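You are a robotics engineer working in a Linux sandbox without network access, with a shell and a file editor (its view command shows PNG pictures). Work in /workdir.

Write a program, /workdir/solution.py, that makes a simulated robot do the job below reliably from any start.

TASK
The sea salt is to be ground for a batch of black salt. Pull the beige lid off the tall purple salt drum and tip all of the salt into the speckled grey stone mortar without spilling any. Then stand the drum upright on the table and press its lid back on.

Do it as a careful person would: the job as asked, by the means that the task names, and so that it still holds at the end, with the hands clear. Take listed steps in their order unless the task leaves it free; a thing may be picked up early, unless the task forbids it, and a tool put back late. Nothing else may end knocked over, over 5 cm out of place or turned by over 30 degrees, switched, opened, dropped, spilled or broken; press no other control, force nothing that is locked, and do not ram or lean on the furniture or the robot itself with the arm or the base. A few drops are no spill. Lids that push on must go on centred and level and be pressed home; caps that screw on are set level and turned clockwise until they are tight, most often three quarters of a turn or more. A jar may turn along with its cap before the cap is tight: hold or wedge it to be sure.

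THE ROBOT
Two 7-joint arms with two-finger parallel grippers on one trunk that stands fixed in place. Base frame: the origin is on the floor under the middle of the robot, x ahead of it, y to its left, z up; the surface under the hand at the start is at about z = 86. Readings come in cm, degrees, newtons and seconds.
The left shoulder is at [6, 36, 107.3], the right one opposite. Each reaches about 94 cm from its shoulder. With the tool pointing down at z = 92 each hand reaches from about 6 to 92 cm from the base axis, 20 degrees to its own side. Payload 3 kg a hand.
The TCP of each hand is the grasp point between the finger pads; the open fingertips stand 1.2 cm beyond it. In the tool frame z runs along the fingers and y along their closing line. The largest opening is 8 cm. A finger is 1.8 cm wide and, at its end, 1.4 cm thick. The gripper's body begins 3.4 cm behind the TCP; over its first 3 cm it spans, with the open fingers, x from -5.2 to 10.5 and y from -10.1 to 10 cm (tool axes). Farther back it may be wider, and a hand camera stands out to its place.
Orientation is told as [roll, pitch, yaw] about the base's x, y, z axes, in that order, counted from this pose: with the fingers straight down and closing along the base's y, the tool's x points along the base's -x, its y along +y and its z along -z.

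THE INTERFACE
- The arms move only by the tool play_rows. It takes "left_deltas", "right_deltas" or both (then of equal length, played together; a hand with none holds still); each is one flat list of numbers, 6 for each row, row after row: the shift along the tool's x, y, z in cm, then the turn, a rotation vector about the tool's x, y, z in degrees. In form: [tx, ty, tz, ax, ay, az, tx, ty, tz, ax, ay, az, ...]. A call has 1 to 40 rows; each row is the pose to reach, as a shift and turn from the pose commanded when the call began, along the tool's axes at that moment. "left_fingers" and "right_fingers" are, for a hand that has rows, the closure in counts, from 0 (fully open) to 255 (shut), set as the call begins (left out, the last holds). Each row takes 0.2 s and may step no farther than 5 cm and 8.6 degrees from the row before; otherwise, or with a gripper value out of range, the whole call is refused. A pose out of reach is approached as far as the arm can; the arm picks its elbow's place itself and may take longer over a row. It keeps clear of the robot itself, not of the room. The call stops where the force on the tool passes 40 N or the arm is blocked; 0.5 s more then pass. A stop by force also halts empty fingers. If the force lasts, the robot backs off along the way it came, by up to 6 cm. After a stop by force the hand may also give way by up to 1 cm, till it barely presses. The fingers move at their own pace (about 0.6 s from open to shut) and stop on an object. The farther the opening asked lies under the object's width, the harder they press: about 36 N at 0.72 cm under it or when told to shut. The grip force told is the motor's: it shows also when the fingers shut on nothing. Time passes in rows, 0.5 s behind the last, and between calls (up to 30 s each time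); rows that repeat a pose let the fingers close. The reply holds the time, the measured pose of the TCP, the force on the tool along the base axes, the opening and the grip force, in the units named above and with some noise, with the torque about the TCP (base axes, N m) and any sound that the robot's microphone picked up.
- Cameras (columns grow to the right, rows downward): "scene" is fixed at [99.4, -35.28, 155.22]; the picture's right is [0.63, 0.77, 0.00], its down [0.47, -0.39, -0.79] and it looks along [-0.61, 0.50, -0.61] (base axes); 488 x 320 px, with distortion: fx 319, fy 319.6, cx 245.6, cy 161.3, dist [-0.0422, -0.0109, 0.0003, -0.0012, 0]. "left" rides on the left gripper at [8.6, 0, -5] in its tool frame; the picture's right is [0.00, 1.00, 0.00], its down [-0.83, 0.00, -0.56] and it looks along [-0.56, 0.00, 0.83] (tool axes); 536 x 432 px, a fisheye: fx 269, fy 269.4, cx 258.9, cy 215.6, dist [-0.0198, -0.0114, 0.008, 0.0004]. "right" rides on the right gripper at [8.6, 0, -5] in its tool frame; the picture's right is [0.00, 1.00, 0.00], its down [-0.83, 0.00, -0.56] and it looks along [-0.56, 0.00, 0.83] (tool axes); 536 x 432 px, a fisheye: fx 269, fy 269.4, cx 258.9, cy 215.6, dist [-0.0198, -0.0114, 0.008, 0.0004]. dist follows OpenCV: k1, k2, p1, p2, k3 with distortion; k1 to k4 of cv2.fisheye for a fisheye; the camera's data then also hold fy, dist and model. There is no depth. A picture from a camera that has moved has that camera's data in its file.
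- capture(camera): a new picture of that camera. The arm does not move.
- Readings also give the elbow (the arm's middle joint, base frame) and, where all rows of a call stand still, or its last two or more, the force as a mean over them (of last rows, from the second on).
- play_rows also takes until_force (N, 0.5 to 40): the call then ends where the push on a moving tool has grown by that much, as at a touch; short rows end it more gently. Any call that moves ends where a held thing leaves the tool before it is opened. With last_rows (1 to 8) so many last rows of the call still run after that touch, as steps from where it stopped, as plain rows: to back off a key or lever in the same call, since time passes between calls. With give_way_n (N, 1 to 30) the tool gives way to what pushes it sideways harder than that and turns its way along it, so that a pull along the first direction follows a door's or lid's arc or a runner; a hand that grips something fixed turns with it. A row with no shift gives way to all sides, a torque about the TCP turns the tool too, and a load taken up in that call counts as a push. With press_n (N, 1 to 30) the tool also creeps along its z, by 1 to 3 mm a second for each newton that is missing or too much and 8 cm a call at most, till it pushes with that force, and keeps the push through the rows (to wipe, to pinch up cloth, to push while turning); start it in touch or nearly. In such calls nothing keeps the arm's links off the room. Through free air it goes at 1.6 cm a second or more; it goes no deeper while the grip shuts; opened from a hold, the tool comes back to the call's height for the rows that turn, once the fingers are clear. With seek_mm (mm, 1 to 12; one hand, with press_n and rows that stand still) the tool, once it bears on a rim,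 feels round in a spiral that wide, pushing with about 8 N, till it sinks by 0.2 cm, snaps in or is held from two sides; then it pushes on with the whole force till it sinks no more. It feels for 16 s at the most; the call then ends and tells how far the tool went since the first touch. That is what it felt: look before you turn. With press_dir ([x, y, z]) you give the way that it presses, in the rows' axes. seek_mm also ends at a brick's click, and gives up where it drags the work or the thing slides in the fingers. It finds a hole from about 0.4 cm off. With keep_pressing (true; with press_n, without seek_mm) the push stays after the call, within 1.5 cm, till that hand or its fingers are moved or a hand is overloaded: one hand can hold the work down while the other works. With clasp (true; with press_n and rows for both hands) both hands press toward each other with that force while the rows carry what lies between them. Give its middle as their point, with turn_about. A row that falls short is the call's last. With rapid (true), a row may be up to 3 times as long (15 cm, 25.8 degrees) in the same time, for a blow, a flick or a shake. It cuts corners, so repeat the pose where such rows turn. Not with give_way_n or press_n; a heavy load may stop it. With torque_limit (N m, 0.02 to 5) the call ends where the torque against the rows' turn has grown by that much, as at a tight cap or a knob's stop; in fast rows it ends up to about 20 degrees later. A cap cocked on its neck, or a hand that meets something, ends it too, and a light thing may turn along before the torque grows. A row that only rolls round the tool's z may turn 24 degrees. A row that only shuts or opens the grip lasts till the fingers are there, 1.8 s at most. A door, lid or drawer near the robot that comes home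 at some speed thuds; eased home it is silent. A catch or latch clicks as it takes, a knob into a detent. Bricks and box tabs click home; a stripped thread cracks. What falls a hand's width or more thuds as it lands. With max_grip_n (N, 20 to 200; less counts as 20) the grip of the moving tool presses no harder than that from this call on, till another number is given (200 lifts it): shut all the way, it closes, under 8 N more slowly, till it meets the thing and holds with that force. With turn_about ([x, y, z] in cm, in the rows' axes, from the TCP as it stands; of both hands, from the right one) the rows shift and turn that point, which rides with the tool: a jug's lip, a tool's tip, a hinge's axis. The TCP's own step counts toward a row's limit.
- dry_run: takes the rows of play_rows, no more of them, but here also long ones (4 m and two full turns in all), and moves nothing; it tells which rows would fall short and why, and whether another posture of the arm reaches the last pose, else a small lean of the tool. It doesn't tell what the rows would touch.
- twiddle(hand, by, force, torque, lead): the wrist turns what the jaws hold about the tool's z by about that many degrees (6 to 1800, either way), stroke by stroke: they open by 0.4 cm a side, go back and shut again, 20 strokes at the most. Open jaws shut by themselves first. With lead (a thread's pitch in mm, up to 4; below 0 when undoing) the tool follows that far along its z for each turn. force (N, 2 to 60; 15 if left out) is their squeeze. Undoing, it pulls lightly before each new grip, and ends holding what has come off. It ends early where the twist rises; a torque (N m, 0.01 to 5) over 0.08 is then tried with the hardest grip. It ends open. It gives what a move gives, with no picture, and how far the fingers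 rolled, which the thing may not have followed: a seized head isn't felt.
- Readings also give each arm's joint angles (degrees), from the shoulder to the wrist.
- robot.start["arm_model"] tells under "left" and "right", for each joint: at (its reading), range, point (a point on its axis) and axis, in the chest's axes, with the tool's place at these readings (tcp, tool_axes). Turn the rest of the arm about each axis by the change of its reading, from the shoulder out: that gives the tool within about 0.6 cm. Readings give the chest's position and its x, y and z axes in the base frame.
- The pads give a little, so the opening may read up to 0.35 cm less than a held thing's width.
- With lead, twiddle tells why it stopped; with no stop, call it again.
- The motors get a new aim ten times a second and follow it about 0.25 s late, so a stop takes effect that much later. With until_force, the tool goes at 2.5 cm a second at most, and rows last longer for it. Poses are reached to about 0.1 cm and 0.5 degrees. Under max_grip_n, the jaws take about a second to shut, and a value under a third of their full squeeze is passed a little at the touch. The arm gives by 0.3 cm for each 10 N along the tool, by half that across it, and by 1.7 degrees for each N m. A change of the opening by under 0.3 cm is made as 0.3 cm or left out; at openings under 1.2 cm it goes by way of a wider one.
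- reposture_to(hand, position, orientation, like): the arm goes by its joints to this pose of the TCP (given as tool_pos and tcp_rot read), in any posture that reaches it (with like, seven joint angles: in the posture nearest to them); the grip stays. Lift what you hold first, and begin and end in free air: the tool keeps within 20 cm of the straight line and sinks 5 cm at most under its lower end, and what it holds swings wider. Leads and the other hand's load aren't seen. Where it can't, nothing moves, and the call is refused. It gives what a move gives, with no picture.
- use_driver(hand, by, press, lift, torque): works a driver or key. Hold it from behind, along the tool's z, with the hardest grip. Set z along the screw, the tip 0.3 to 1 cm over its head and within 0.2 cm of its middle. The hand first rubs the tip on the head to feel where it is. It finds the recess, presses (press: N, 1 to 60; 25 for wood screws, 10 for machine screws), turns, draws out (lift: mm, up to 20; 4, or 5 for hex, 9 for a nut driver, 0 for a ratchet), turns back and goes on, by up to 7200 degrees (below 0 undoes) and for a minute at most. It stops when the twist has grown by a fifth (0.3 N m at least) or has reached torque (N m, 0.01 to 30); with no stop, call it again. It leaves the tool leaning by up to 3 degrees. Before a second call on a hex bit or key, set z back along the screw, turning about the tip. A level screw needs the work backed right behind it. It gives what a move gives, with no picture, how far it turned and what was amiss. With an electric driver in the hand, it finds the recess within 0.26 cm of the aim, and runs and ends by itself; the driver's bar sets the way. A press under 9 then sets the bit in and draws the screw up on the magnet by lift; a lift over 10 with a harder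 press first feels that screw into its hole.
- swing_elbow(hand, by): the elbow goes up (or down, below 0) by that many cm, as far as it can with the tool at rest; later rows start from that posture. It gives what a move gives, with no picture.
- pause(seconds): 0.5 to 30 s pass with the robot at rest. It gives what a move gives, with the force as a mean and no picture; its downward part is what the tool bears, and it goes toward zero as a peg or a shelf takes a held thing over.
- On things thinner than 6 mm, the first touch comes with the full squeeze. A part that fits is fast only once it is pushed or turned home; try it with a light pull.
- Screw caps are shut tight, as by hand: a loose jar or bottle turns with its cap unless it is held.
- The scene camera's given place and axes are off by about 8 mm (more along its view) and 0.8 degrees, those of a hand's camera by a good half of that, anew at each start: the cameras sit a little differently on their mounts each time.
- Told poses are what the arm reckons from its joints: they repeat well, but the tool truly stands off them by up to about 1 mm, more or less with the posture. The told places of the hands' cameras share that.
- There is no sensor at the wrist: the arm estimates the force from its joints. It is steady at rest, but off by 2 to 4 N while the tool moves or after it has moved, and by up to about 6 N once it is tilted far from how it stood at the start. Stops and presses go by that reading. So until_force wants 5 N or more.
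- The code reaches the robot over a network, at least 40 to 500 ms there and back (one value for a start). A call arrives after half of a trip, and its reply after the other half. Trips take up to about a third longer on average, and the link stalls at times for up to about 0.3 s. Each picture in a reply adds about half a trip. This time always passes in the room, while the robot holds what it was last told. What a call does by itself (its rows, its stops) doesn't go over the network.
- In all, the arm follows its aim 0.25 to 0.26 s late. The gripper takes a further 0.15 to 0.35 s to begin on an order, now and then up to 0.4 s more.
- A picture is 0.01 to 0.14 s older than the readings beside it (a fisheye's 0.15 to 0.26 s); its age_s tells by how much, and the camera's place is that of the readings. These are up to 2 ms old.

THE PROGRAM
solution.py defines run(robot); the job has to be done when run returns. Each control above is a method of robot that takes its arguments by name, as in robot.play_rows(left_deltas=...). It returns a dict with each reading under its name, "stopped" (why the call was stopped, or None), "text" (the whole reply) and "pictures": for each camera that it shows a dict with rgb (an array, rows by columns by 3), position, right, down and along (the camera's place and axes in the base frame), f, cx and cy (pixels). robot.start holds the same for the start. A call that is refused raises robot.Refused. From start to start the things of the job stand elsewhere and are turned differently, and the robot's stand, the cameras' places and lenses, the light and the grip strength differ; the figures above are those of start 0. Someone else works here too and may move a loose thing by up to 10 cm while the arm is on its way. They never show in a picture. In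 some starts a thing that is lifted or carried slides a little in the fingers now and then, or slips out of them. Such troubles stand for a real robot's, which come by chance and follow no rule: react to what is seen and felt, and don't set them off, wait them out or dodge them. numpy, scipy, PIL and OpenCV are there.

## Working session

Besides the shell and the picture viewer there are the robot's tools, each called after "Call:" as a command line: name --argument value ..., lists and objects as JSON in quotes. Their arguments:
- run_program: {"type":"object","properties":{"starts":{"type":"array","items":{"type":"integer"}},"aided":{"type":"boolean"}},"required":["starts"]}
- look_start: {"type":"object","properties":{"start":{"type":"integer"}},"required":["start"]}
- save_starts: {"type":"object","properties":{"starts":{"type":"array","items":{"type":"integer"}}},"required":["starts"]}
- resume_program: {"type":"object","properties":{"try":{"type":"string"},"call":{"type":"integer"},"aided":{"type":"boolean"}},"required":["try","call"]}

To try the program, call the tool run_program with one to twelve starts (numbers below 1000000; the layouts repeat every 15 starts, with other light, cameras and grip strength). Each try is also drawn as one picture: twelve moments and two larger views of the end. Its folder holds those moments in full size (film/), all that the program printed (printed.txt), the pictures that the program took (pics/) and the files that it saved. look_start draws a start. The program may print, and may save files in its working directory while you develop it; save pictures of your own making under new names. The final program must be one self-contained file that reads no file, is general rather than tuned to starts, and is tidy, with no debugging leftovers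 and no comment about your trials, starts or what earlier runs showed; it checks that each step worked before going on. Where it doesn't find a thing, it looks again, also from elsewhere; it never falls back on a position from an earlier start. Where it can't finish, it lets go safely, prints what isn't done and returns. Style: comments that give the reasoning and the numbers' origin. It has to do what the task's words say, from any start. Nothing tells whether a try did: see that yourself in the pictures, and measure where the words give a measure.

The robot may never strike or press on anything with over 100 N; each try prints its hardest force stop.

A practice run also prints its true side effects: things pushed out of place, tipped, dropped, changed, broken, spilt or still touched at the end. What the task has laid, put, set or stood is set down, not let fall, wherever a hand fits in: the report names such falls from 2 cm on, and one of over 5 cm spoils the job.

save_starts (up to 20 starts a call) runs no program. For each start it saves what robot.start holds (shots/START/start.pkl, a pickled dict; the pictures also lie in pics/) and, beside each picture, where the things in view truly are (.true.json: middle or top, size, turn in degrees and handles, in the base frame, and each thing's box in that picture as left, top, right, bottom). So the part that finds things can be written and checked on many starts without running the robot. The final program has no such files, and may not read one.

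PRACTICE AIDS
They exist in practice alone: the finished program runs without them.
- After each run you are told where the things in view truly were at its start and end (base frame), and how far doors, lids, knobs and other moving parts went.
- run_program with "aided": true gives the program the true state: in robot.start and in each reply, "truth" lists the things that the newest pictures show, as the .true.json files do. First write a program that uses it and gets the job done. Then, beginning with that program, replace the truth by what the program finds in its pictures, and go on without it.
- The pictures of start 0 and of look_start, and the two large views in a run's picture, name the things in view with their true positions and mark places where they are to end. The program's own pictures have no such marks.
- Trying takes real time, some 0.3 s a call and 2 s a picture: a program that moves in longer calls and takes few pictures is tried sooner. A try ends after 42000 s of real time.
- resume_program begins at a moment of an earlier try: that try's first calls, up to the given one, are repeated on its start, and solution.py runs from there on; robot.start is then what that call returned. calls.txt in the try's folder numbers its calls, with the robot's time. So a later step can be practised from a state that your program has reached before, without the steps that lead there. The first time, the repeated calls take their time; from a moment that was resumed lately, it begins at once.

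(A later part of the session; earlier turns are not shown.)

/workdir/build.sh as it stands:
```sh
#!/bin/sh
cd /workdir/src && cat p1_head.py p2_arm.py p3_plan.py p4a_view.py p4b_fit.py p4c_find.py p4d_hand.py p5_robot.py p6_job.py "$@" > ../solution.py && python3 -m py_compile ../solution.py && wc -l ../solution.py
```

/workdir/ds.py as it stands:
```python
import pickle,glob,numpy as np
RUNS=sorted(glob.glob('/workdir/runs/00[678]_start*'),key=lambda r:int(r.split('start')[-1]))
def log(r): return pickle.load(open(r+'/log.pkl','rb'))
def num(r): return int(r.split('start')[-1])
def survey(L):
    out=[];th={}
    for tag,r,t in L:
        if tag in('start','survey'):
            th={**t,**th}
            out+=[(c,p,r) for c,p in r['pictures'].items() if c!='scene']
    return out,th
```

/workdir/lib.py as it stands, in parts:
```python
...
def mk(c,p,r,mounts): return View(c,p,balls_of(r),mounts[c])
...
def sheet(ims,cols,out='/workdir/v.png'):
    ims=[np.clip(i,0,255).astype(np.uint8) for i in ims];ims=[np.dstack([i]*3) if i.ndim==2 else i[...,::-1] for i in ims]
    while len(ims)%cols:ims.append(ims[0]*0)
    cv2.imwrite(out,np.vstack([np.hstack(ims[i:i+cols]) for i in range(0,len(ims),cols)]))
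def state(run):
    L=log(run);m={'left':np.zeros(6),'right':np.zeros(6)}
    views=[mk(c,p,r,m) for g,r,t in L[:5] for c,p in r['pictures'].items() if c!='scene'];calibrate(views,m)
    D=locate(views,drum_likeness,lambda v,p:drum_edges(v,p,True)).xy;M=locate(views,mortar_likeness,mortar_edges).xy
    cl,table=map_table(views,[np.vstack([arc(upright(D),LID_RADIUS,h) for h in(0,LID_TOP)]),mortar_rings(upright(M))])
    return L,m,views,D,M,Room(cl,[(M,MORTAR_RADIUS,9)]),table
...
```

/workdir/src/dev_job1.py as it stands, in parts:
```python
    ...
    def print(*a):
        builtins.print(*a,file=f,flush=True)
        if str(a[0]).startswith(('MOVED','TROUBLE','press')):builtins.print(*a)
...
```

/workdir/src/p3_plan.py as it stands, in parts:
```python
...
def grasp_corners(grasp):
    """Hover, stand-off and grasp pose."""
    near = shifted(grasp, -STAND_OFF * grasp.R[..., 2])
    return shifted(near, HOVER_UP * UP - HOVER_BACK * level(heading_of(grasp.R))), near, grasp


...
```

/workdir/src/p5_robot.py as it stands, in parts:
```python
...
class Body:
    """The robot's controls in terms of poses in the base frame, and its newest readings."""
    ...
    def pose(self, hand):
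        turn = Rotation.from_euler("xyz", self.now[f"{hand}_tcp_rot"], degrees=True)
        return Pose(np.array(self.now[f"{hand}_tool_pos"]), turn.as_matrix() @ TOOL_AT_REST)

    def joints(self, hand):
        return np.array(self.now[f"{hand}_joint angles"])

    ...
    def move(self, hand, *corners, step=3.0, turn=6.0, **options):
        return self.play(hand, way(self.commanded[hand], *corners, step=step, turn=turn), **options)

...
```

```bash
cd /workdir && cat > src/dev_t.py <<'E'

def run(robot):
    np.set_printoptions(precision=2, suppress=True)
    b = Body(robot)
    def show(tag):
        t = {x['name']: x for x in robot.capture(camera='scene').get('truth', [])}
        d = t.get('salt drum', {})
        print(tag, d.get('centre'), d.get('tilt'), d.get('turn'), b.pose('left').p, b.joints('left'), b.now['left_finger_gap'])
    c = grasp_corners(b.commanded['left'])
    for k in range(3): show('start')
    b.move('left', *c[1::-1]); show('retreat')
E
./build.sh dev_t.py
```

```text
1562 ../solution.py
```

Call:
resume_program --try "runs/013_start52" --call 51 --aided true

```text
start 52: the program ran to its end; ended at 98 s after 5 calls; force stops 0; side effects: none; picture: runs/016_start52/film.png
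truly, at the start (base frame, cm): salt drum middle [86.5, 9.7, 92.8], turned 159.0 degrees; mortar middle [69.0, 9.8, 90.5], turned 179.0 degrees; oak table top [76.2, -8.6, 86.0], turned -89.0 degrees; cauldron lid middle [84.6, -22.5, 104.0], turned -78.0 degrees; cauldron handle middle [80.5, -18.8, 99.3], turned to -0.0 degrees (shut 0.0, open 207.0); iron cauldron middle [84.6, -22.5, 94.3], turned -132.0 degrees
truly, at the end (base frame, cm): salt drum middle [50.2, 11.8, 92.8], turned -146.0 degrees; mortar middle [69.0, 9.8, 90.5], turned 179.0 degrees; oak table top [76.2, -8.6, 86.0], turned -89.0 degrees; salt drum lid middle [50.2, 11.8, 99.6], turned -146.0 degrees; cauldron handle middle [80.5, -18.8, 99.3], turned to -0.0 degrees (shut 0.0, open 207.0); cauldron lid middle [84.6, -22.5, 104.0], turned -78.0 degrees
truly, parts that move: cauldron handle turns from 0 (shut) to 207 (open) degrees: -0 at the start, -0 to -0 on the way, -0 at the end
start [51.8, 10.6, 92.8] 0 None [51.3   9.72 98.21] [ -3.   -2.2  37.6 140.2 -64.8  34.  -71.7] 8.01
start [51.8, 10.6, 92.8] 0 None [51.3   9.72 98.21] [ -3.   -2.2  37.6 140.2 -64.8  34.  -71.7] 8.01
start [51.8, 10.6, 92.8] 0 None [51.3   9.72 98.21] [ -3.   -2.2  37.6 140.2 -64.8  34.  -71.7] 8.01
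retreat [50.2, 11.8, 92.8] 0 None [ 44.72   7.41 113.45] [ 11.8 -25.7  31.1 140.3 -30.8  46.5 -99. ] 8.01
```

```bash
cd /workdir && cat > c22.py <<'E'
from lib import *
L,m,views,D,M,room,table=state('runs/013_start45')
S=[(mk(c,p,r,m)) for g,r,t in L[6:] if g.endswith('survey') for c,p in r['pictures'].items()]
sheet([cv2.resize(v.rgb,None,fx=.75,fy=.75) for v in S[:8]],4)
E
python3 c22.py
```

```text
(no output)
```

View /workdir/v.png

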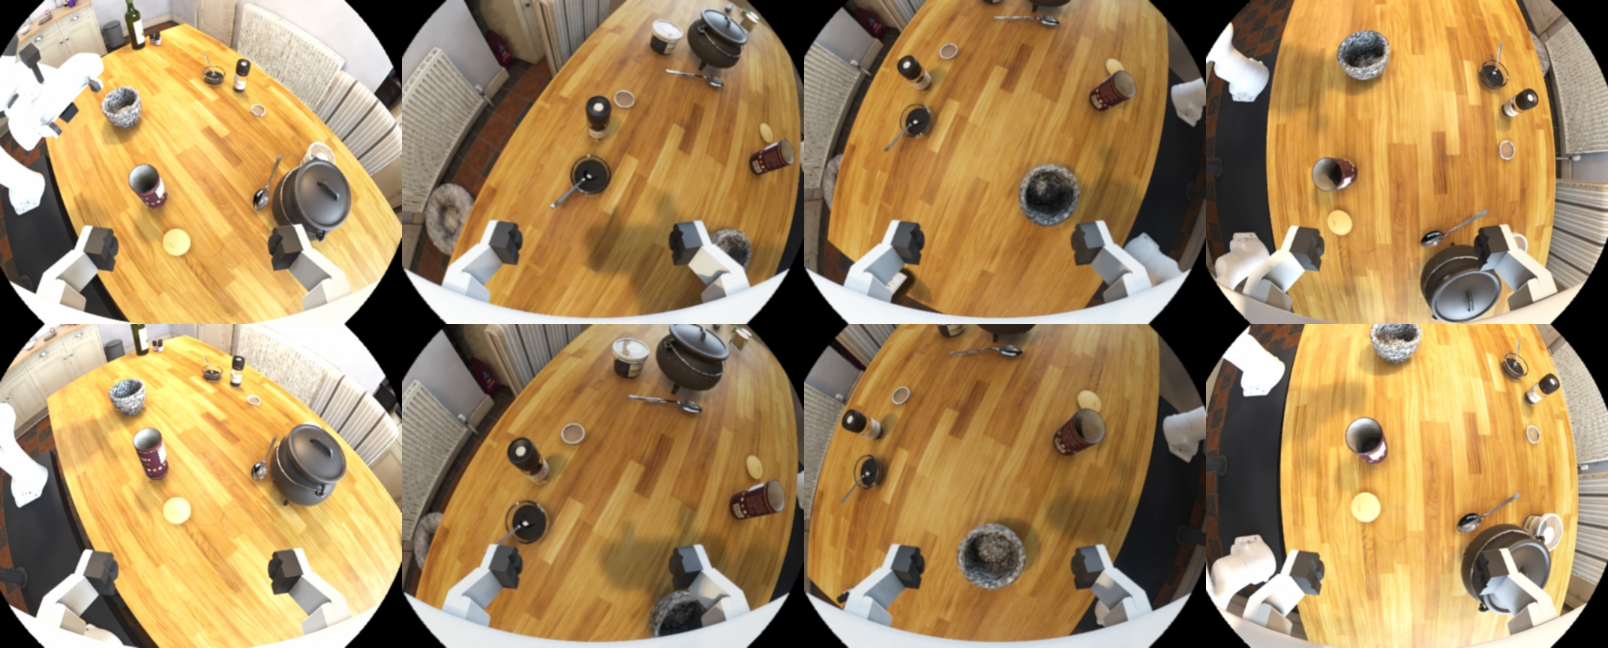

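```bash
cd /workdir && ls && ls src && wc -l src/*.py && cat build.sh && cat src/p1_head.py src/p2_arm.py
```

```text
__pycache__
a1.py
a2.py
a3.py
build.sh
c1.py
c10.py
c11.py
c12.py
c13.py
c14.py
c15.py
c16.py
c17.py
c18.py
c19.py
c2.py
c20.py
c21.py
c22.py
c3.py
c4.py
c5.py
c6.py
c7.py
c8.py
c9.py
ds.py
e1.py
e2.py
e3.py
e4.py
f2.py
fake.py
geo.py
kin.py
lg.py
lib.py
maps.pkl
maps2.pkl
maps2_old.pkl
mont.py
mounts.pkl
o0
o0.txt
o1
o1.txt
ov.py
ov_left.png
ov_right.png
ov_scene.png
p3_old.txt
p6_old.py
pics
runs
sc.py
shots
solution.py
src
start0
t1.py
t2.py
t3.py
v.png
v1.py
v2.py
v3.py
xlib.py
dev_e5.py
dev_job1.py
dev_log.py
dev_t.py
p1_head.py
p2_arm.py
p3_plan.py
p4a_view.py
p4b_fit.py
p4c_find.py
p4d_hand.py
p5_robot.py
p6_job.py
   13 src/dev_e5.py
   88 src/dev_job1.py
   51 src/dev_log.py
   11 src/dev_t.py
  113 src/p1_head.py
  223 src/p2_arm.py
  272 src/p3_plan.py
  119 src/p4a_view.py
   74 src/p4b_fit.py
  159 src/p4c_find.py
   49 src/p4d_hand.py
   82 src/p5_robot.py
  460 src/p6_job.py
 1714 total
#!/bin/sh
cd /workdir/src && cat p1_head.py p2_arm.py p3_plan.py p4a_view.py p4b_fit.py p4c_find.py p4d_hand.py p5_robot.py p6_job.py "$@" > ../solution.py && python3 -m py_compile ../solution.py && wc -l ../solution.py
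"""Pull the lid off the salt drum, tip the salt into the mortar, and shut the drum again.

The left hand holds the drum from the side and pours; the right hand takes the lid from
the opposite side and keeps it until it goes back on.  Every move near the table is first
tried on a model of the arm, against a map of the table made from this start's pictures.
Lengths are in cm, angles in degrees, forces in N, all in the base frame unless said.
"""
import warnings
from collections import namedtuple
from functools import partial

import cv2
import numpy as np
from scipy import ndimage
from scipy.spatial.transform import Rotation

# Sizes of the things of the job, as measured on them.
TABLE_Z = 86.0
DRUM_RADIUS, DRUM_HEIGHT = 3.23, 13.6
MOUTH_RADIUS = 3.05
LID_RADIUS = 3.42
LID_EDGE = (3.35, 13.25)   # the lid's lower edge when it is home: radius, height over the drum's foot
GOLD_RING = (12.65, 12.88)     # printed on the wall, between these heights
LID_MIDDLE = 13.6          # of the lid's rim, over the drum's foot, when it is home
LID_TOP = 13.9
MORTAR_RADIUS, MORTAR_HEIGHT = 6.7, 9.0
MORTAR_PROFILE = ((0, 4.3), (2.5, 5.3), (3.7, 6), (5, 6.4), (6.5, 6.6), (8, 6.7), (8.7, 6.5), (9, 6.2))   # height, radius

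UP = np.array([0.0, 0.0, 1.0])
OPEN, SHUT = 0, 255


class Trouble(Exception):
    """The job can't go on; the message says why."""


# ---------------------------------------------------------------------------- poses

# A place p and axes R (as columns); both may carry leading axes for many poses at once.
Pose = namedtuple("Pose", "p R")
TOOL_AT_REST = np.diag([-1.0, 1.0, -1.0])   # the tool's axes at roll = pitch = yaw = 0


def about_z(angle):
    c, s = np.cos(np.radians(angle)), np.sin(np.radians(angle))
    R = np.zeros(np.shape(angle) + (3, 3))
    R[..., 0, 0], R[..., 0, 1], R[..., 1, 0], R[..., 1, 1], R[..., 2, 2] = c, -s, s, c, 1
    return R


def about_y(angle):
    c, s = np.cos(np.radians(angle)), np.sin(np.radians(angle))
    R = np.zeros(np.shape(angle) + (3, 3))
    R[..., 0, 0], R[..., 0, 2], R[..., 2, 0], R[..., 2, 2], R[..., 1, 1] = c, s, -s, c, 1
    return R


def inverse(R):
    return np.swapaxes(R, -1, -2)


def turned(R, v):
    return (R @ np.asarray(v, float)[..., None])[..., 0]


def to_turn(R):
    """Rotation vector, in degrees."""
    return Rotation.from_matrix(R).as_rotvec(degrees=True)


def from_turn(turn):
    return Rotation.from_rotvec(turn, degrees=True).as_matrix()


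def aim(heading, dip=0.0):
    """Tool axes with the fingers along a heading, dipped below level, and the camera on top."""
    return about_z(heading) @ about_y(np.asarray(dip) + 90.0) @ about_z(180.0)


def heading_of(R):
    """The heading that aim() was given: the closing line stays level, so it tells."""
    return np.degrees(np.arctan2(R[..., 0, 1], -R[..., 1, 1]))


def level(heading):
    return about_z(heading)[..., 0]


def on_table(xy, height=0.0):
    xy = np.asarray(xy, float)[..., :2]
    return np.concatenate([xy, np.zeros_like(xy[..., :1])], -1) + np.multiply.outer(TABLE_Z + np.asarray(height), UP)


def shifted(pose, by):
    return Pose(pose.p + by, pose.R)


def pick(pose, index):
    return Pose(pose.p[index], pose.R[index])


def way(*corners, step=3.0, turn=6.0):
    """Poses along straight legs from the first corner (left out) to the last."""
    poses = []
    for a, b in zip(corners, corners[1:]):
        rotation = to_turn(b.R @ inverse(a.R))
        count = max(1, int(np.ceil(max(np.linalg.norm(b.p - a.p, axis=-1).max() / step,
                                       np.linalg.norm(rotation, axis=-1).max() / turn))))
        poses += [Pose(a.p + (b.p - a.p) * share, from_turn(rotation * share) @ a.R)
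                  for share in np.arange(1, count + 1) / count]
    return poses


# ---------------------------------------------------------------------------- the arms

# The right arm, with the link lengths and ranges of robot.start["arm_model"].  The left
# arm at the same joint readings is its mirror image.
SHOULDER = np.array([6.0, -36.0, 107.3])
UPPER_ARM = np.array([8.25, 0.0, 31.6])
FOREARM = np.array([-8.25, 0.0, 38.4])
WRIST_TO_TCP = np.array([-8.8, 0.0, 20.7])
JOINT_LOW = np.array([-164.0, -99, -164, 6, -164, -33, -209])
JOINT_HIGH = np.array([164.0, 99, 164, 174, 164, 179, 119])
STRETCHED = np.degrees(np.arctan2(8.25, 31.6) + np.arctan2(8.25, 38.4))   # elbow, at full reach
MIRROR = np.array([1.0, -1.0, 1.0])

# Balls that cover the arm: joint (from 0), place in that joint's frame, radius.  The hand's
# follow the outline given for the gripper; the others are fitted to pictures of the arm.
BALLS = np.array(
    [(1, 0, 0, 12, 6.5), (2, 0, 0, 20, 6.5), (2, 4, 0, 26, 6.5),                      # upper arm
     (3, 0, 0, 0, 6.5), (3, 0, 5, 0, 5.7), (3, 0, -5, 0, 5.7),                        # elbow
     (3, -8.25, 0, 8, 6), (3, -8.25, 0, 14, 5.8), (4, 0, 0, -21, 5.7),                # forearm
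     (4, 0, 4.5, -16, 4.6), (4, 0, 7.5, -11, 3.8), (4, 0, 8.5, -6, 4),
     (4, 0, 8.2, 0, 5), (4, 0, 3, 0, 5), (4, 0, -0.8, 0, 5), (5, -4, 0, -1, 4.6),     # wrist
     (5, -8.8, 0, -4, 4.7), (5, -8.8, 0, 1, 4.7), (5, -8.8, 0, 5.5, 4.7),
     (6, 0, 0, -13, 4.5), (6, 0, -5, -12.3, 3.6), (6, 0, -7.5, -12.3, 2.8),           # flange
     (6, 0, 7, -11.5, 1.8),
     (6, -4, 0, -6.7, 2.2), (6, 9.3, 0, -6.5, 1.9), (6, 6, 0, -8.3, 1)]               # cameras
    + [(6, 0, y, -5.5, 2.4) for y in np.linspace(-8, 8, 7)]                           # gripper
    + [(6, 0, y, -8.3, 3.1) for y in np.linspace(-7.4, 7.4, 6)]
    + [(6, 0, y, z, 1.5) for y, z in ((4.7, 0), (-4.7, 0), (5.6, -2), (-5.6, -2))])   # fingers
BALL_RADII = BALLS[:, 4]


def as_right(hand, pose):
    """Mirrors a pose of the left hand into one of the right hand, and back."""
    return Pose(pose.p * MIRROR, pose.R * np.outer(MIRROR, MIRROR)) if hand == "left" else pose


def joint_frames(q):
    """Origins and axes of the right arm's seven joints; the last origin is the TCP."""
    q = np.asarray(q, float)
    axes = [about_z(q[..., 0])]
    for k in range(1, 7):
        axes.append(axes[-1] @ (about_y if k % 2 else about_z)(q[..., k]))
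    elbow = SHOULDER + axes[2] @ UPPER_ARM
    wrist = elbow + axes[3] @ FOREARM
    shoulder = np.broadcast_to(SHOULDER, elbow.shape)
    origins = [shoulder, shoulder, shoulder, elbow, wrist, wrist, wrist + axes[5] @ WRIST_TO_TCP]
    return np.stack(origins, -2), np.stack(axes, -3)


def tool_pose(hand, q):
    origins, axes = joint_frames(q)
    return as_right(hand, Pose(origins[..., 6, :], axes[..., 6, :, :]))


def arm_balls(hand, q):
    origins, axes = joint_frames(q)
    joint = BALLS[:, 0].astype(int)
    centres = origins[..., joint, :] + turned(axes[..., joint, :, :], BALLS[:, 1:4])
    return centres * MIRROR if hand == "left" else centres


def arm_as_obstacle(hand, q, with_lid=False):
    """Rows of centre and radius."""
    balls = np.c_[arm_balls(hand, q), BALL_RADII]
    return np.vstack([balls, np.r_[tool_pose(hand, q).p, LID_RADIUS + 1.0]]) if with_lid else balls


def joint_room(q):
    """Degrees left to the nearest joint limit, or to an all but stretched elbow."""
    return np.minimum(np.minimum(q - JOINT_LOW, JOINT_HIGH - q).min(-1), q[..., 3] - STRETCHED)


def postures(hand, pose, spacing=4.0):
    """All postures that reach a pose, with the last joint sampled at this spacing."""
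    pose = as_right(hand, pose)
    q7 = np.arange(JOINT_LOW[6] + spacing / 2, JOINT_HIGH[6], spacing)
    R6 = pose.R @ about_z(-q7)
    wrist = pose.p - SHOULDER - R6 @ WRIST_TO_TCP
    # The wrist's distance fixes the elbow; its direction, seen from the forearm and from
    # the hand, fixes joints 5 and 6; the shoulder makes up the rest.
    a, b = np.linalg.norm(UPPER_ARM), np.linalg.norm(FOREARM)
    bend = ((wrist ** 2).sum(-1) - a * a - b * b) / (2 * a * b)
    q4 = np.degrees(np.arccos(np.clip(bend, -1, 1))) + STRETCHED
    from_arm, from_hand = about_y(-q4) @ UPPER_ARM + FOREARM, turned(inverse(R6), wrist)
    sine = -from_hand[:, 1] / from_arm[:, 0]
    exists = (np.abs(bend) < 1) & (np.abs(sine) <= 1)
    roll = np.degrees(np.arcsin(np.clip(sine, -1, 1)))
    found = []
    for q5 in (roll, (360 - roll) % 360 - 180):
        q6 = np.degrees(np.arctan2(from_arm[:, 0] * np.cos(np.radians(q5)), from_arm[:, 2])
                        - np.arctan2(from_hand[:, 0], from_hand[:, 2]))
        q6 = (q6 + 100) % 360 - 100
        R3 = R6 @ about_y(-q6) @ about_z(-q5) @ about_y(-q4)
        for sign in (1, -1):
            q1 = np.degrees(np.arctan2(sign * R3[:, 1, 2], sign * R3[:, 0, 2]))
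            q2 = sign * np.degrees(np.arccos(np.clip(R3[:, 2, 2], -1, 1)))
            q3 = np.degrees(np.arctan2(sign * R3[:, 2, 1], -sign * R3[:, 2, 0]))
            found.append(np.c_[q1, q2, q3, q4, q5, q6, q7][exists])
    found = np.vstack(found)
    # Postures with the shoulder or the upper arm turned backwards are long to get into.
    return found[(joint_room(found) > 0) & (np.abs(found[:, 0]) < 100) & (np.abs(found[:, 2]) < 110)]


def follow(hand, q, poses):
    """The postures that play_rows goes through: it takes the least joint motion each time.

    q holds one first posture for each candidate.  Gives the postures (candidate, pose,
    joint) and, for each candidate, the least tool motion that a joint motion gives on the
    way (m or rad for each rad): near a singularity, or out of reach, that goes to 0.
    """
    q, path, ease = np.array(q, float), [], np.ones(len(q))
    for pose in poses:
        goal = as_right(hand, pose)
        for share in (0.5, 1.0, 1.0):
            origins, axes = joint_frames(q)
            spin = np.stack([axes[:, k, :, 1 if k % 2 else 2] for k in range(7)], 1)
            jacobian_t = np.concatenate([np.cross(spin, origins[:, 6:] - origins) / 100, spin], -1)
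            error = np.concatenate([(goal.p - origins[:, 6]) / 100,
                                    np.radians(to_turn(goal.R @ inverse(axes[:, 6])))], -1)
            damped = inverse(jacobian_t) @ jacobian_t + 1e-6 * np.eye(6)
            q = q + share * np.degrees((jacobian_t @ np.linalg.solve(damped, error[..., None]))[..., 0])
        ease = np.minimum(ease, np.sqrt(np.linalg.eigvalsh(damped)[:, 0])) * (np.linalg.norm(error, axis=-1) < 0.02)
        path.append(q)
    return np.stack(path, 1), ease


# ---------------------------------------------------------------------------- clearance

# The part of the room that is mapped, in cells of 1 cm: all that the hands can get near.
MAP_X, MAP_Y, MAP_Z = np.arange(25.0, 116), np.arange(-60.0, 81), TABLE_Z + np.arange(0.0, 45)


class Room:
    """Distances to the table, the mapped clutter, upright cylinders and the other arm."""

    def __init__(self, clutter, cylinders=(), balls=()):
        self.clutter, self.cylinders, self.balls = clutter, tuple(cylinders), balls

    def with_drum(self, xy):
        return Room(self.clutter, self.cylinders + ((xy, LID_RADIUS, LID_TOP),), self.balls)

    def with_arm(self, hand, q, with_lid=False):
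        return Room(self.clutter, self.cylinders, arm_as_obstacle(hand, q, with_lid))

    def gap(self, centres, radii, table=True):
        """Least clearance of balls; their last axis is taken together."""
        cell = np.moveaxis(centres - [MAP_X[0], MAP_Y[0], MAP_Z[0]], -1, 0)
        gap = ndimage.map_coordinates(self.clutter, cell, order=1, mode="constant", cval=50.0)
        if table:
            gap = np.minimum(gap, centres[..., 2] - TABLE_Z)
        for xy, radius, height in self.cylinders:
            beside = np.linalg.norm(centres[..., :2] - xy, axis=-1) - radius
            above = centres[..., 2] - TABLE_Z - height
            gap = np.minimum(gap, np.hypot(np.maximum(beside, 0), np.maximum(above, 0))
                             + np.minimum(np.maximum(beside, above), 0))
        squares = (centres ** 2).sum(-1)
        for ball in self.balls:
            gap = np.minimum(gap, np.sqrt(np.abs(squares - 2 * centres @ ball[:3] + ball[:3] @ ball[:3])) - ball[3])
        return (gap - radii).min(-1)


def drum_outline(grip):
    """Points on the drum's foot, waist and mouth, in the frame of the hand that has it."""
    ring = DRUM_RADIUS * level(np.arange(0, 360, 30))
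    points = np.vstack([ring + UP * height for height in np.linspace(0, DRUM_HEIGHT, 5)])
    return grip.p + points @ grip.R.T


# A move is acceptable from the least figures on, and no better beyond the ample ones.
# 0.7 cm is over twice the error of a place seen from near by, and the balls are generous.
LEAST_GAP, AMPLE_GAP = 0.7, 1.8
LEAST_JOINT_ROOM, AMPLE_JOINT_ROOM = 5.0, 20.0
LEAST_EASE, AMPLE_EASE = 0.03, 0.11       # 0.2 at best; near a singularity the elbow's way can't be foretold


def rate(hand, q, poses, room, load=None):
    """Merit (0 to 1, or -inf) of going through poses from each posture, and the last postures.

    load holds points on a held thing, in the tool's frame, for all or for each candidate.
    """
    path, ease = follow(hand, q, poses)
    joints = joint_room(path).min(1)
    sound = (ease > LEAST_EASE) & (joints > LEAST_JOINT_ROOM)
    gap = np.zeros(len(path))
    for part in np.array_split(np.flatnonzero(sound), 1 + sound.sum() // 200):
        if len(part):
            gap[part] = room.gap(arm_balls(hand, path[part]), BALL_RADII).min(1)
        if len(part) and load is not None:
            tool = tool_pose(hand, path[part])
            held = np.broadcast_to(load, (len(path),) + load.shape[-2:])[part, None]
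            points = tool.p[:, :, None] + held @ inverse(tool.R)
            gap[part] = np.minimum(gap[part], room.gap(points, 0.0, table=False).min(1))
    merit = (np.minimum(gap / AMPLE_GAP, 1) * np.interp(joints, (0, AMPLE_JOINT_ROOM), (0.5, 1))
             * np.minimum(ease / AMPLE_EASE, 1))
    return np.where(sound & (gap > LEAST_GAP), merit, -np.inf), path[:, -1]


# Detours half way along a swing.  Leaning the shoulder back mostly raises the hand over
# what is in between; where it doesn't, one of many scattered ones will.
DETOURS = (np.outer((0, -12, -24, -40), (0, 1, 0, 0, 0, 0, 0)), np.random.default_rng(0).normal(0, 18, (80, 7)))


def plan_swing(hand, start, goal, room):
    """Postures by which the arm gets to another one in free air, or None."""
    share, found = np.linspace(0, 1, 21)[:, None, None], None
    for detours in DETOURS:
        half_way = (start + goal) / 2 + detours
        ways = np.concatenate([start + (half_way - start) * share, half_way + (goal - half_way) * share[1:]])
        gaps = room.gap(arm_balls(hand, ways), BALL_RADII)
        # The ends are as tight as they are; between them 5 cm are wanted, as the way is less sure.
        merit = np.minimum(np.minimum(gaps[4:-4].min(0), gaps.min(0) + 2), 5.0) - 0.01 * np.abs(detours).max(1)
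        merit[(gaps[1:].min(0) < min(LEAST_GAP, gaps[0, 0])) | (joint_room(half_way) < LEAST_JOINT_ROOM)] = -np.inf
        best = np.argmax(merit)
        if merit[best] > (-np.inf if found is None else found[0]):
            found = merit[best], [start, half_way[best], goal] if detours[best].any() else [start, goal]
        if merit[best] > 2.5:
            break
    if found is None:
        return None
    # In legs of 40 degrees at most, the arm can't stray far from the way that was checked.
    return [q for a, b in zip(found[1], found[1][1:]) for q in np.linspace(a, b, int(np.abs(b - a).max() // 40) + 2)[1:]]
```

```bash
cd /workdir && cat src/p3_plan.py
```

```text
# ---------------------------------------------------------------------------- planning

def grip_of(dip, height, depth):
    """The drum's foot and axes in the frame of a hand that has it at this dip and height.

    depth is how far the drum's axis lies beyond the TCP.
    """
    R = aim(0.0, dip)
    return Pose(R.T @ (depth * R[:, 2] - height * UP), R.T)


def depth_of(grip):
    """How far beyond the TCP the drum's axis crosses the middle of the fingers."""
    return grip.p[2] - grip.p[0] * grip.R[2, 2] / grip.R[0, 2]


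def holding(grip, foot, axes):
    """The tool pose that puts the held drum's foot there, with these axes."""
    R = axes @ inverse(grip.R)
    return Pose(foot - turned(R, grip.p), R)


# The pads reach from 0.55 behind the TCP to 1.15 beyond it, and the palm is 3.4 behind it.
# With the axis 0.25 beyond the TCP the drum is amid the pads and 0.35 clear of the palm; a dip
# brings the palm's edge nearer, so it is slight.  At 8 cm the wrist clears the table by 3.
PADS_END = 1.15
SIDE_GRIPS = [grip_of(0, 8.0, 0.25), grip_of(0, 9.3, 0.25), grip_of(8, 8.0, 0.5), grip_of(8, 9.3, 0.5)]
# Grips from above, only to fetch the drum out of a tight place: the pads lie on the wall just
# under the lid's edge, and the palm stays 0.3 clear of the lid.
TOP_GRIPS = [grip_of(90, 11.4, 0.3), grip_of(70, 11.8, 0.3), grip_of(60, 11.9, 0.35), grip_of(50, 11.4, 1.0), grip_of(35, 11.5, 1.05)]
STAND_OFF = 3.0        # from here the open fingers pass the lid with over 1 cm to either side
HOVER_UP, HOVER_BACK = 13.0, 5.0      # from there: the hand is above the lid and sees the whole drum
CARRY_LIFTS = (2.5, MORTAR_HEIGHT + 2.5)     # just off the table, or over the mortar

LID_DIP = 55.0         # the lid hand leans away from the other hand's camera, and its own looks down
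LID_PULL = 3.0         # the two arms give by about 1.8 cm before 25 N are reached
LID_PEEK = 7.1         # back from the drum: the lid hand's camera is over its wall and sees all its bottom
LID_AWAY = 14.0        # from here on the drum can be lifted past the lid

POUR_LOOK, POUR_SLOW, POUR_END = 60.0, 85.0, 140.0    # tilts; salt lies at rest up to 25 degrees
LIP_OVER_RIM = 1.5
LIP_SHORT = 2.0        # of the mortar's middle: the grains fly on by about that much
LIP_SHORT_TO_LOOK = 8.0     # the drum hides nothing of the mortar from there


def grasp_corners(grasp):
    """Hover, stand-off and grasp pose."""
    near = shifted(grasp, -STAND_OFF * grasp.R[..., 2])
    return shifted(near, HOVER_UP * UP - HOVER_BACK * level(heading_of(grasp.R))), near, grasp


def lid_pose(xy, heading):
    """The right hand on the seated lid.  It faces the left hand, so both centre the drum alike."""
    R = aim(heading + 180.0, LID_DIP)
    # The pads' middle is 0.3 beyond the TCP.  The rim goes 0.45 over it, so it has room to slide down.
    return Pose(on_table(xy, LID_MIDDLE - 0.45) - 0.3 * R[..., 2], R)


LidCorners = namedtuple("LidCorners", "seated off peek away high")


def lid_corners(seated):
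    """From the seated lid up, and back out of the other hand's way."""
    off = shifted(seated, LID_PULL * UP)
    back = -level(heading_of(seated.R))
    return LidCorners(seated, off, shifted(off, LID_PEEK * back), shifted(off, LID_AWAY * back),
                      shifted(off, (LID_AWAY + 3.0) * back + 12.0 * UP))


def waiting_ways(corners):
    """Ways for the lid to where it can wait during the pour; the short and low ones first."""
    return [[corners.away], [corners.away, corners.high]] + [
        [corners.away, corners.high, shifted(corners.high, (x, y, 0.0))] for x, y in ((-4, -14), (-12, -24), (0, -28), (-6, -40))]


def lid_outline(R):
    """Points round the held lid, in the frame of the hand, whose axes are R."""
    return LID_RADIUS * level(np.arange(0, 360, 45)) @ R


def pour_pose(grip, mortar, heading, skew, tilt):
    """The left hand with the drum tipped toward heading + skew, all of it above the mortar's rim."""
    toward = level(heading + skew)
    tip = from_turn(np.cross(UP, toward) * tilt)
    height = MORTAR_HEIGHT + LIP_OVER_RIM + DRUM_HEIGHT * max(np.cos(np.radians(tilt)), 0.0)
    # The lip is in its place long before the salt can begin to run.
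    short = np.interp(tilt, (POUR_LOOK, POUR_LOOK + 15), (LIP_SHORT_TO_LOOK, LIP_SHORT))
    lip = on_table(mortar, height) - short * toward
    return holding(grip, lip - turned(tip, DRUM_HEIGHT * UP + DRUM_RADIUS * toward), tip @ about_z(heading))


def pour_way(tipping, first, last, spacing=5.0):
    """The poses from one tilt to another; tipping holds the other arguments of pour_pose()."""
    return [pour_pose(*tipping, tilt) for tilt in np.linspace(first, last, int(np.ceil(abs(last - first) / spacing)) + 1)]


def raised(tool, grip, height):
    """The tool's pose, moved up or down till the held drum's foot is that high over the table."""
    return shifted(tool, np.multiply.outer(TABLE_Z + height - (tool.p + turned(tool.R, grip.p))[..., 2], UP))


Pour = namedtuple("Pour", "merit which heading skew")


def plan_pour(q, grip, mortar, room):
    """The best pour from any of some postures that hold the drum upright.

    The drum tips away from the hand, which so stays above it and clear of the mortar.
    """
    which, heading, skew = (a.ravel() for a in np.meshgrid(
        np.arange(len(q)), np.arange(-130.0, -9, 12), (-45.0, -30.0, -15.0, 0.0)))
    now = tool_pose("left", q[which])
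    tipped = pour_way((grip, mortar, heading, skew), 0.0, POUR_END)
    poses = way(now, raised(now, grip, CARRY_LIFTS[1]), tipped[0], step=4.0) + tipped[1:]
    merit, _ = rate("left", q[which], poses, room, drum_outline(grip))
    best = np.argmax(merit - 1e-3 * np.abs(heading - heading_of(now.R)) - 1e-3 * np.abs(skew + 25))
    return Pour(merit[best], which[best], heading[best], skew[best])


def plan_wait(left, right, corners, grip, mortar, room, enough):
    """Where the lid is to wait so that there is a pour: the number of that way, and the pour."""
    best = (None, Pour(-np.inf, 0, 0.0, 0.0))
    for number, lid_way in enumerate(waiting_ways(corners)):
        poses = way(tool_pose("right", right), *lid_way, step=4.0)
        clear, ends = rate("right", right[None], poses, room, lid_outline(corners.seated.R))
        if clear[0] > 0:
            pour = plan_pour(left[None], grip, mortar, room.with_arm("right", ends[0], with_lid=True))
            best = max(best, (number, pour), key=lambda option: option[1].merit)
            if pour.merit >= enough:
                break
    return best


def plan_lid(xy, heading, room):
    """Merit of the right hand's way to the lid, and its postures on the lid and at the start of that way."""
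    corners = lid_corners(lid_pose(xy, heading))
    q = postures("right", corners.seated, spacing=8.0)
    if not len(q):
        return -np.inf, None, None
    merit, ends = rate("right", q, way(*corners, step=4.0), room)
    best = np.argmax(merit - 1e-3 * np.abs(ends[:, 2]))     # of equals, the one with the elbow on top
    return merit[best], q[best], ends[best]


# A place and a hold from which the drum can be opened, poured and shut, with the postures
# in which the two hands begin their ways to the drum and to its lid.
Station = namedtuple("Station", "xy heading grip left right")


def plan_station(xy, heading, mortar, room, enough):
    merit, on_lid, over_lid = plan_lid(xy, heading, room)
    if merit < enough:
        return None
    for grip in SIDE_GRIPS[:2]:
        corners = grasp_corners(holding(grip, on_table(xy), about_z(heading)))
        q = postures("left", corners[2], spacing=4.0)
        q = q[(q[:, 4] > 0) & (np.abs(q[:, 2]) < 80)]       # only this wrist can roll far enough to pour
        if not len(q):
            continue
        merit, hover = rate("left", q, way(*corners[::-1]), room)
        good = np.flatnonzero(merit >= max(enough, merit.max() - 0.15))
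        if len(good):
            good = good[np.argsort(q[good, 2])][np.unique(np.linspace(0, len(good) - 1, 3).astype(int))]
            pour = plan_pour(q[good], grip, mortar, room)
            k, lid = good[pour.which], lid_corners(lid_pose(xy, heading))
            if pour.merit >= enough and plan_wait(q[k], on_lid, lid, grip, mortar, room, enough)[1].merit >= enough:
                return Station(np.array(xy), heading, grip, hover[k], over_lid)
    return None


def work_places(drum, mortar, room, table):
    """Places and headings that have room for the left hand, the handiest first.

    Headings round -65 put the forearm along the closing line, so that its roll does the pour.
    """
    spots = np.array([drum] + [(x, y) for x in np.arange(46.0, 74, 3) for y in np.arange(-17.0, 35, 3)])
    spots = spots[(inside(table, spots) > 10) & (room.gap(on_table(spots, 3.0)[:, None], DRUM_RADIUS, table=False) > 2.0)]
    options = []
    for xy in spots:
        for heading in (-80.0, -65.0, -50.0):
            corners = grasp_corners(holding(SIDE_GRIPS[0], on_table(xy), about_z(heading)))
            q = postures("left", corners[2], spacing=12.0)
            q = q[(joint_room(q) > 15) & (q[:, 4] > 0)]
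            if not len(q):
                continue
            balls = arm_balls("left", q[np.argmin(np.abs(q[:, 2]))])
            gap = min(room.gap(balls + corner.p - corners[2].p, BALL_RADII, table=False) for corner in corners[1:])
            lid_way = xy + np.outer(np.linspace(0, LID_AWAY, 8), level(heading)[:2])
            over_mortar = max(MORTAR_RADIUS + 2 * LID_RADIUS - np.linalg.norm(lid_way - mortar, axis=1).min(), 0)
            # Room counts most, and a lid that isn't carried over the mortar; then short ways.
            carry = np.linalg.norm(xy - drum)
            cost = (8 * max(4.0 - gap, 0) + 3 * over_mortar + 0.3 * np.linalg.norm(xy - mortar) + 0.3 * carry
                    + 4 * (carry > 0) + 0.1 * abs(heading + 65) + 0.5 * max(xy[0] - 64, 0))
            if gap > 1.5:
                options.append((cost, xy, heading))
    return [option[1:] for option in sorted(options, key=lambda option: option[0])]


def plan_stations(drum, mortar, room, table, count=4):
    """A few stations, well apart; just one if the drum stands at the best already."""
    places, stations = work_places(drum, mortar, room, table), []
    for enough in (0.75, 0.4):
        tried = []
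        for xy, heading in places:
            if (all(np.linalg.norm(xy - station.xy) > 7 for station in stations) and len(tried) < 20
                    and all(np.linalg.norm(xy - old) > 4 or heading != old_heading for old, old_heading in tried)):
                tried.append((xy, heading))
                stations += filter(None, [plan_station(xy, heading, mortar, room, enough)])
                if len(stations) == count or stations and np.allclose(stations[0].xy, drum):
                    return stations
    return stations


def grasps(hand, grip_list, drum, room):
    """Ways to take the drum, best first: merits, grips, headings, and postures at it and over it."""
    style, heading, q = [], [], []
    for k, grip in enumerate(grip_list):
        for angle in np.arange(-180.0, 180, 5 if grip_list is SIDE_GRIPS else 15):
            found = postures(hand, holding(grip, on_table(drum), about_z(angle)), spacing=6.0)
            found = found[joint_room(found) > LEAST_JOINT_ROOM]
            if len(found):
                gap = np.minimum(room.gap(arm_balls(hand, found), BALL_RADII), AMPLE_GAP)
                order = np.argsort(-gap - 0.02 * np.minimum(joint_room(found), 30) + 0.002 * np.abs(found[:, 2]))
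                for i in order[gap[order] > LEAST_GAP][:6:2]:
                    style, heading, q = style + [k], heading + [angle], q + [found[i]]
    if not q:
        return []
    merit, hover = rate(hand, q, way(*grasp_corners(tool_pose(hand, np.array(q)))[::-1], step=2.0), room)
    # The grips are listed best first, and a heading like a station's saves a swing.
    liking = merit - 0.04 * np.array(style) - 1e-3 * np.abs(np.add(heading, 65))
    return [(merit[k], grip_list[style[k]], heading[k], q[k], hover[k]) for k in np.argsort(-liking) if merit[k] > 0]


Fetch = namedtuple("Fetch", "merit hand grip heading hover station last_heading lift")


def plan_carry(hand, grasp, stations, room):
    """The best way to take the drum, upright, from a grasp to a station, and to leave it there."""
    merit, grip, heading, q, hover = grasp
    spot, lift, swing = (a.ravel() for a in np.meshgrid(np.arange(len(stations)), CARRY_LIFTS, (-50.0, -25, 0, 25, 50)))
    goal = holding(grip, on_table([stations[k].xy for k in spot]), about_z(heading + swing))
    q, up = np.tile(q, (len(spot), 1)), np.outer(lift, UP)
    start = tool_pose(hand, q)
    # Straight up the drum meets nothing, however near the map has its neighbours.
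    legs = (([start, shifted(start, up)], None), ([shifted(start, up), shifted(goal, up), goal], drum_outline(grip)),
            (grasp_corners(goal)[::-1], None))
    for corners, load in legs:
        leg_merit, q = rate(hand, q, way(*corners, step=4.0), room, load)
        merit = np.minimum(merit, leg_merit)
    merit = merit - 0.02 * spot - 0.01 * lift - 2e-4 * np.abs(swing)      # a low carry is the safest
    k = np.argmax(merit)
    return Fetch(merit[k], hand, grip, heading, hover, stations[spot[k]], heading + swing[k], lift[k])


def plan_fetch(drum, stations, rooms, can_swing):
    """How to bring the drum to a station: with the left hand and from the side, if that has room."""
    best = None
    for hand in ("left", "right"):
        for grip_list in (SIDE_GRIPS, TOP_GRIPS):
            options = grasps(hand, grip_list, drum, rooms[hand])
            for grasp in options[:8] + options[8:60:4]:
                if (best is None or grasp[0] > best.merit) and can_swing(hand, grasp[4]):
                    fetch = plan_carry(hand, grasp, stations, rooms[hand])
                    if fetch.merit > (0 if best is None else best.merit):
                        best = fetch
                    if fetch.merit > 0.85:
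                        return best
        if best is not None and best.merit > 0.3:
            break
    return best
```

```bash
cd /workdir && cat src/p5_robot.py src/dev_log.py
```

```text
# ---------------------------------------------------------------------------- the robot

HANDS = ("left", "right")


def other(hand):
    return "right" if hand == "left" else "left"


class Body:
    """The robot's controls in terms of poses in the base frame, and its newest readings."""

    def __init__(self, robot):
        self.robot, self.now, self.heard = robot, robot.start, ""
        # Rows count from the commanded pose, which no reading tells, so it is kept here.
        self.commanded = {hand: self.pose(hand) for hand in ("left", "right")}

    def pose(self, hand):
        turn = Rotation.from_euler("xyz", self.now[f"{hand}_tcp_rot"], degrees=True)
        return Pose(np.array(self.now[f"{hand}_tool_pos"]), turn.as_matrix() @ TOOL_AT_REST)

    def joints(self, hand):
        return np.array(self.now[f"{hand}_joint angles"])

    def force(self, hand):
        return np.array(self.now[f"{hand}_contact_force"])

    def holds(self, hand):
        """Drum and lid read 6.2 to 7.0 across; the fingers open to 8."""
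        return 5.8 < self.now[f"{hand}_finger_gap"] < 7.4

    def call(self, control, **arguments):
        try:
            self.now = getattr(self.robot, control)(**arguments)
        except self.robot.Refused as refusal:
            raise Trouble(f"{control} was refused: {refusal}") from refusal
        self.heard += "".join(line for line in self.now["text"].splitlines() if line.startswith("heard"))

    def play(self, hand, poses, fingers=None, **options):
        """Goes through the poses.  With until_force a stop is an answer (True), else a fault."""
        for first in range(0, len(poses), 40):
            base, rows = self.commanded[hand], poses[first:first + 40]
            options[f"{hand}_deltas"] = [float(value) for pose in rows for value in
                                         (*(base.R.T @ (pose.p - base.p)), *to_turn(base.R.T @ pose.R))]
            if fingers is not None:
                options[f"{hand}_fingers"] = fingers
            self.call("play_rows", **options)
            why = self.now["stopped"] or ("out of reach" if "out of reach" in self.now["text"] else None)
            self.commanded[hand] = self.pose(hand) if why else rows[-1]
            if why and "until_force" in options and "as was asked" in why:
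                return True
            if why:
                raise Trouble(f"the {hand} hand's move ended early: {why}")
        return False

    def move(self, hand, *corners, step=3.0, turn=6.0, **options):
        return self.play(hand, way(self.commanded[hand], *corners, step=step, turn=turn), **options)

    def set_fingers(self, hand, closure, **options):
        # Six rows: up to 0.75 s till the gripper begins; a further 0.5 s follow each call.
        self.play(hand, [self.commanded[hand]] * 6, closure, **options)

    def swing(self, hand, legs):
        """Goes by the joints through some postures."""
        for q in legs:
            pose = tool_pose(hand, q)
            with warnings.catch_warnings():
                warnings.simplefilter("ignore")     # a level hand is at the pole of these angles
                angles = Rotation.from_matrix(pose.R @ TOOL_AT_REST).as_euler("xyz", degrees=True)
            self.call("reposture_to", hand=hand, position=pose.p.tolist(), orientation=angles.tolist(), like=q.tolist())
            self.commanded[hand] = self.pose(hand) if self.now["stopped"] else pose
            if self.now["stopped"]:
                raise Trouble(f"the {hand} arm's swing ended early: {self.now['stopped']}")

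    def pause(self, seconds):
        self.call("pause", seconds=seconds)

    def picture(self, camera):
        self.pause(0.5)       # a picture is up to 0.26 s older than the place told with it
        return self.robot.capture(camera=camera)["pictures"][camera]




# ---- development only
import pickle as _pk, sys as _sys, time as _tm, traceback as _tb
np.set_printoptions(precision=2, suppress=True, linewidth=220)
_f = open('detail.txt', 'w'); _log = []; _th = {}; _B = []
def _say(*a): print(*a, file=_f, flush=True)
def _short(v):
    if isinstance(v, Pose): return f'P{v.p}r{to_turn(v.R)}'
    if isinstance(v, (tuple, list)): return '(' + ' '.join(_short(x) for x in v) + ')'
    if isinstance(v, (float, np.floating)): return f'{v:.3f}'
    return str(v)
def _stack():
    f = _sys._getframe(2); n = []
    while f:
        if f.f_code.co_filename == _stack.__code__.co_filename and f.f_code.co_name not in ('look', 'w', '<listcomp>', 'run', '<lambda>', '_picture'): n.append(f.f_code.co_name)
        f = f.f_back
    return '/'.join(n[::-1])
def _wrap(name, only=None):
    fn = globals()[name]
    def w(*a, **k):
        t = _tm.process_time(); r = fn(*a, **k); s = _stack()
        if not (only and any(x in s for x in only)): _say(f"{_B[0].now['t']:6.1f} {s} {name} {_tm.process_time()-t:.1f}s", _short(r))
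        return r
    globals()[name] = w
for _n in 'locate calibrate measure_grip measure_lid salt_share plan_stations plan_fetch has_lid'.split(): _wrap(_n)
_wrap('fit', ('locate', 'measure_')); _wrap('plan_wait', ('plan_station',))
def _picture(self, camera):
    self.pause(0.5); r = self.robot.capture(camera=camera); tag = _stack(); t = {x['name']: x for x in r.get('truth', [])}
    _log.append((tag, {**self.now, 'pictures': r['pictures']}, t)); s = ''
    for n in ('salt drum', 'salt drum lid', 'mortar'):
        if n in t:
            s += f" {n.split()[-1]} {t[n]['centre']} {t[n].get('tilt')}"
            for h in HANDS:
                if self.holds(h) and n != 'mortar' and np.linalg.norm(t[n]['centre'] - self.pose(h).p) < (2.5 if 'lid' in n else 7) and ('lid' in n or h == camera):
                    s += f" in {h} {self.pose(h).R.T @ (t[n]['centre'] - self.pose(h).p)}"
    _say(f"{self.now['t']:6.1f} #{len(_log)-1} {tag} [{camera}]{s} gaps {self.now['left_finger_gap']} {self.now['right_finger_gap']}")
    return r['pictures'][camera]
Body.picture = _picture
_call = Body.call
def w(self, control, **a):
    if not _B: _B.append(self)
    n = len(self.heard); _call(self, control, **a)
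    if self.now['stopped'] or len(self.heard) > n: _say(f"{self.now['t']:6.1f} {_stack()} {control}", str(self.now['stopped'])[:90], self.heard[n:], self.force('left'), self.force('right'))
Body.call = w
_run = run
def run(robot):
    _log.append(('start', dict(robot.start), {x['name']: x for x in robot.start.get('truth', [])}))
    try: _run(robot)
    except Exception: print(_tb.format_exc()[-900:])
    finally: _pk.dump(_log, open('log.pkl', 'wb'))
```

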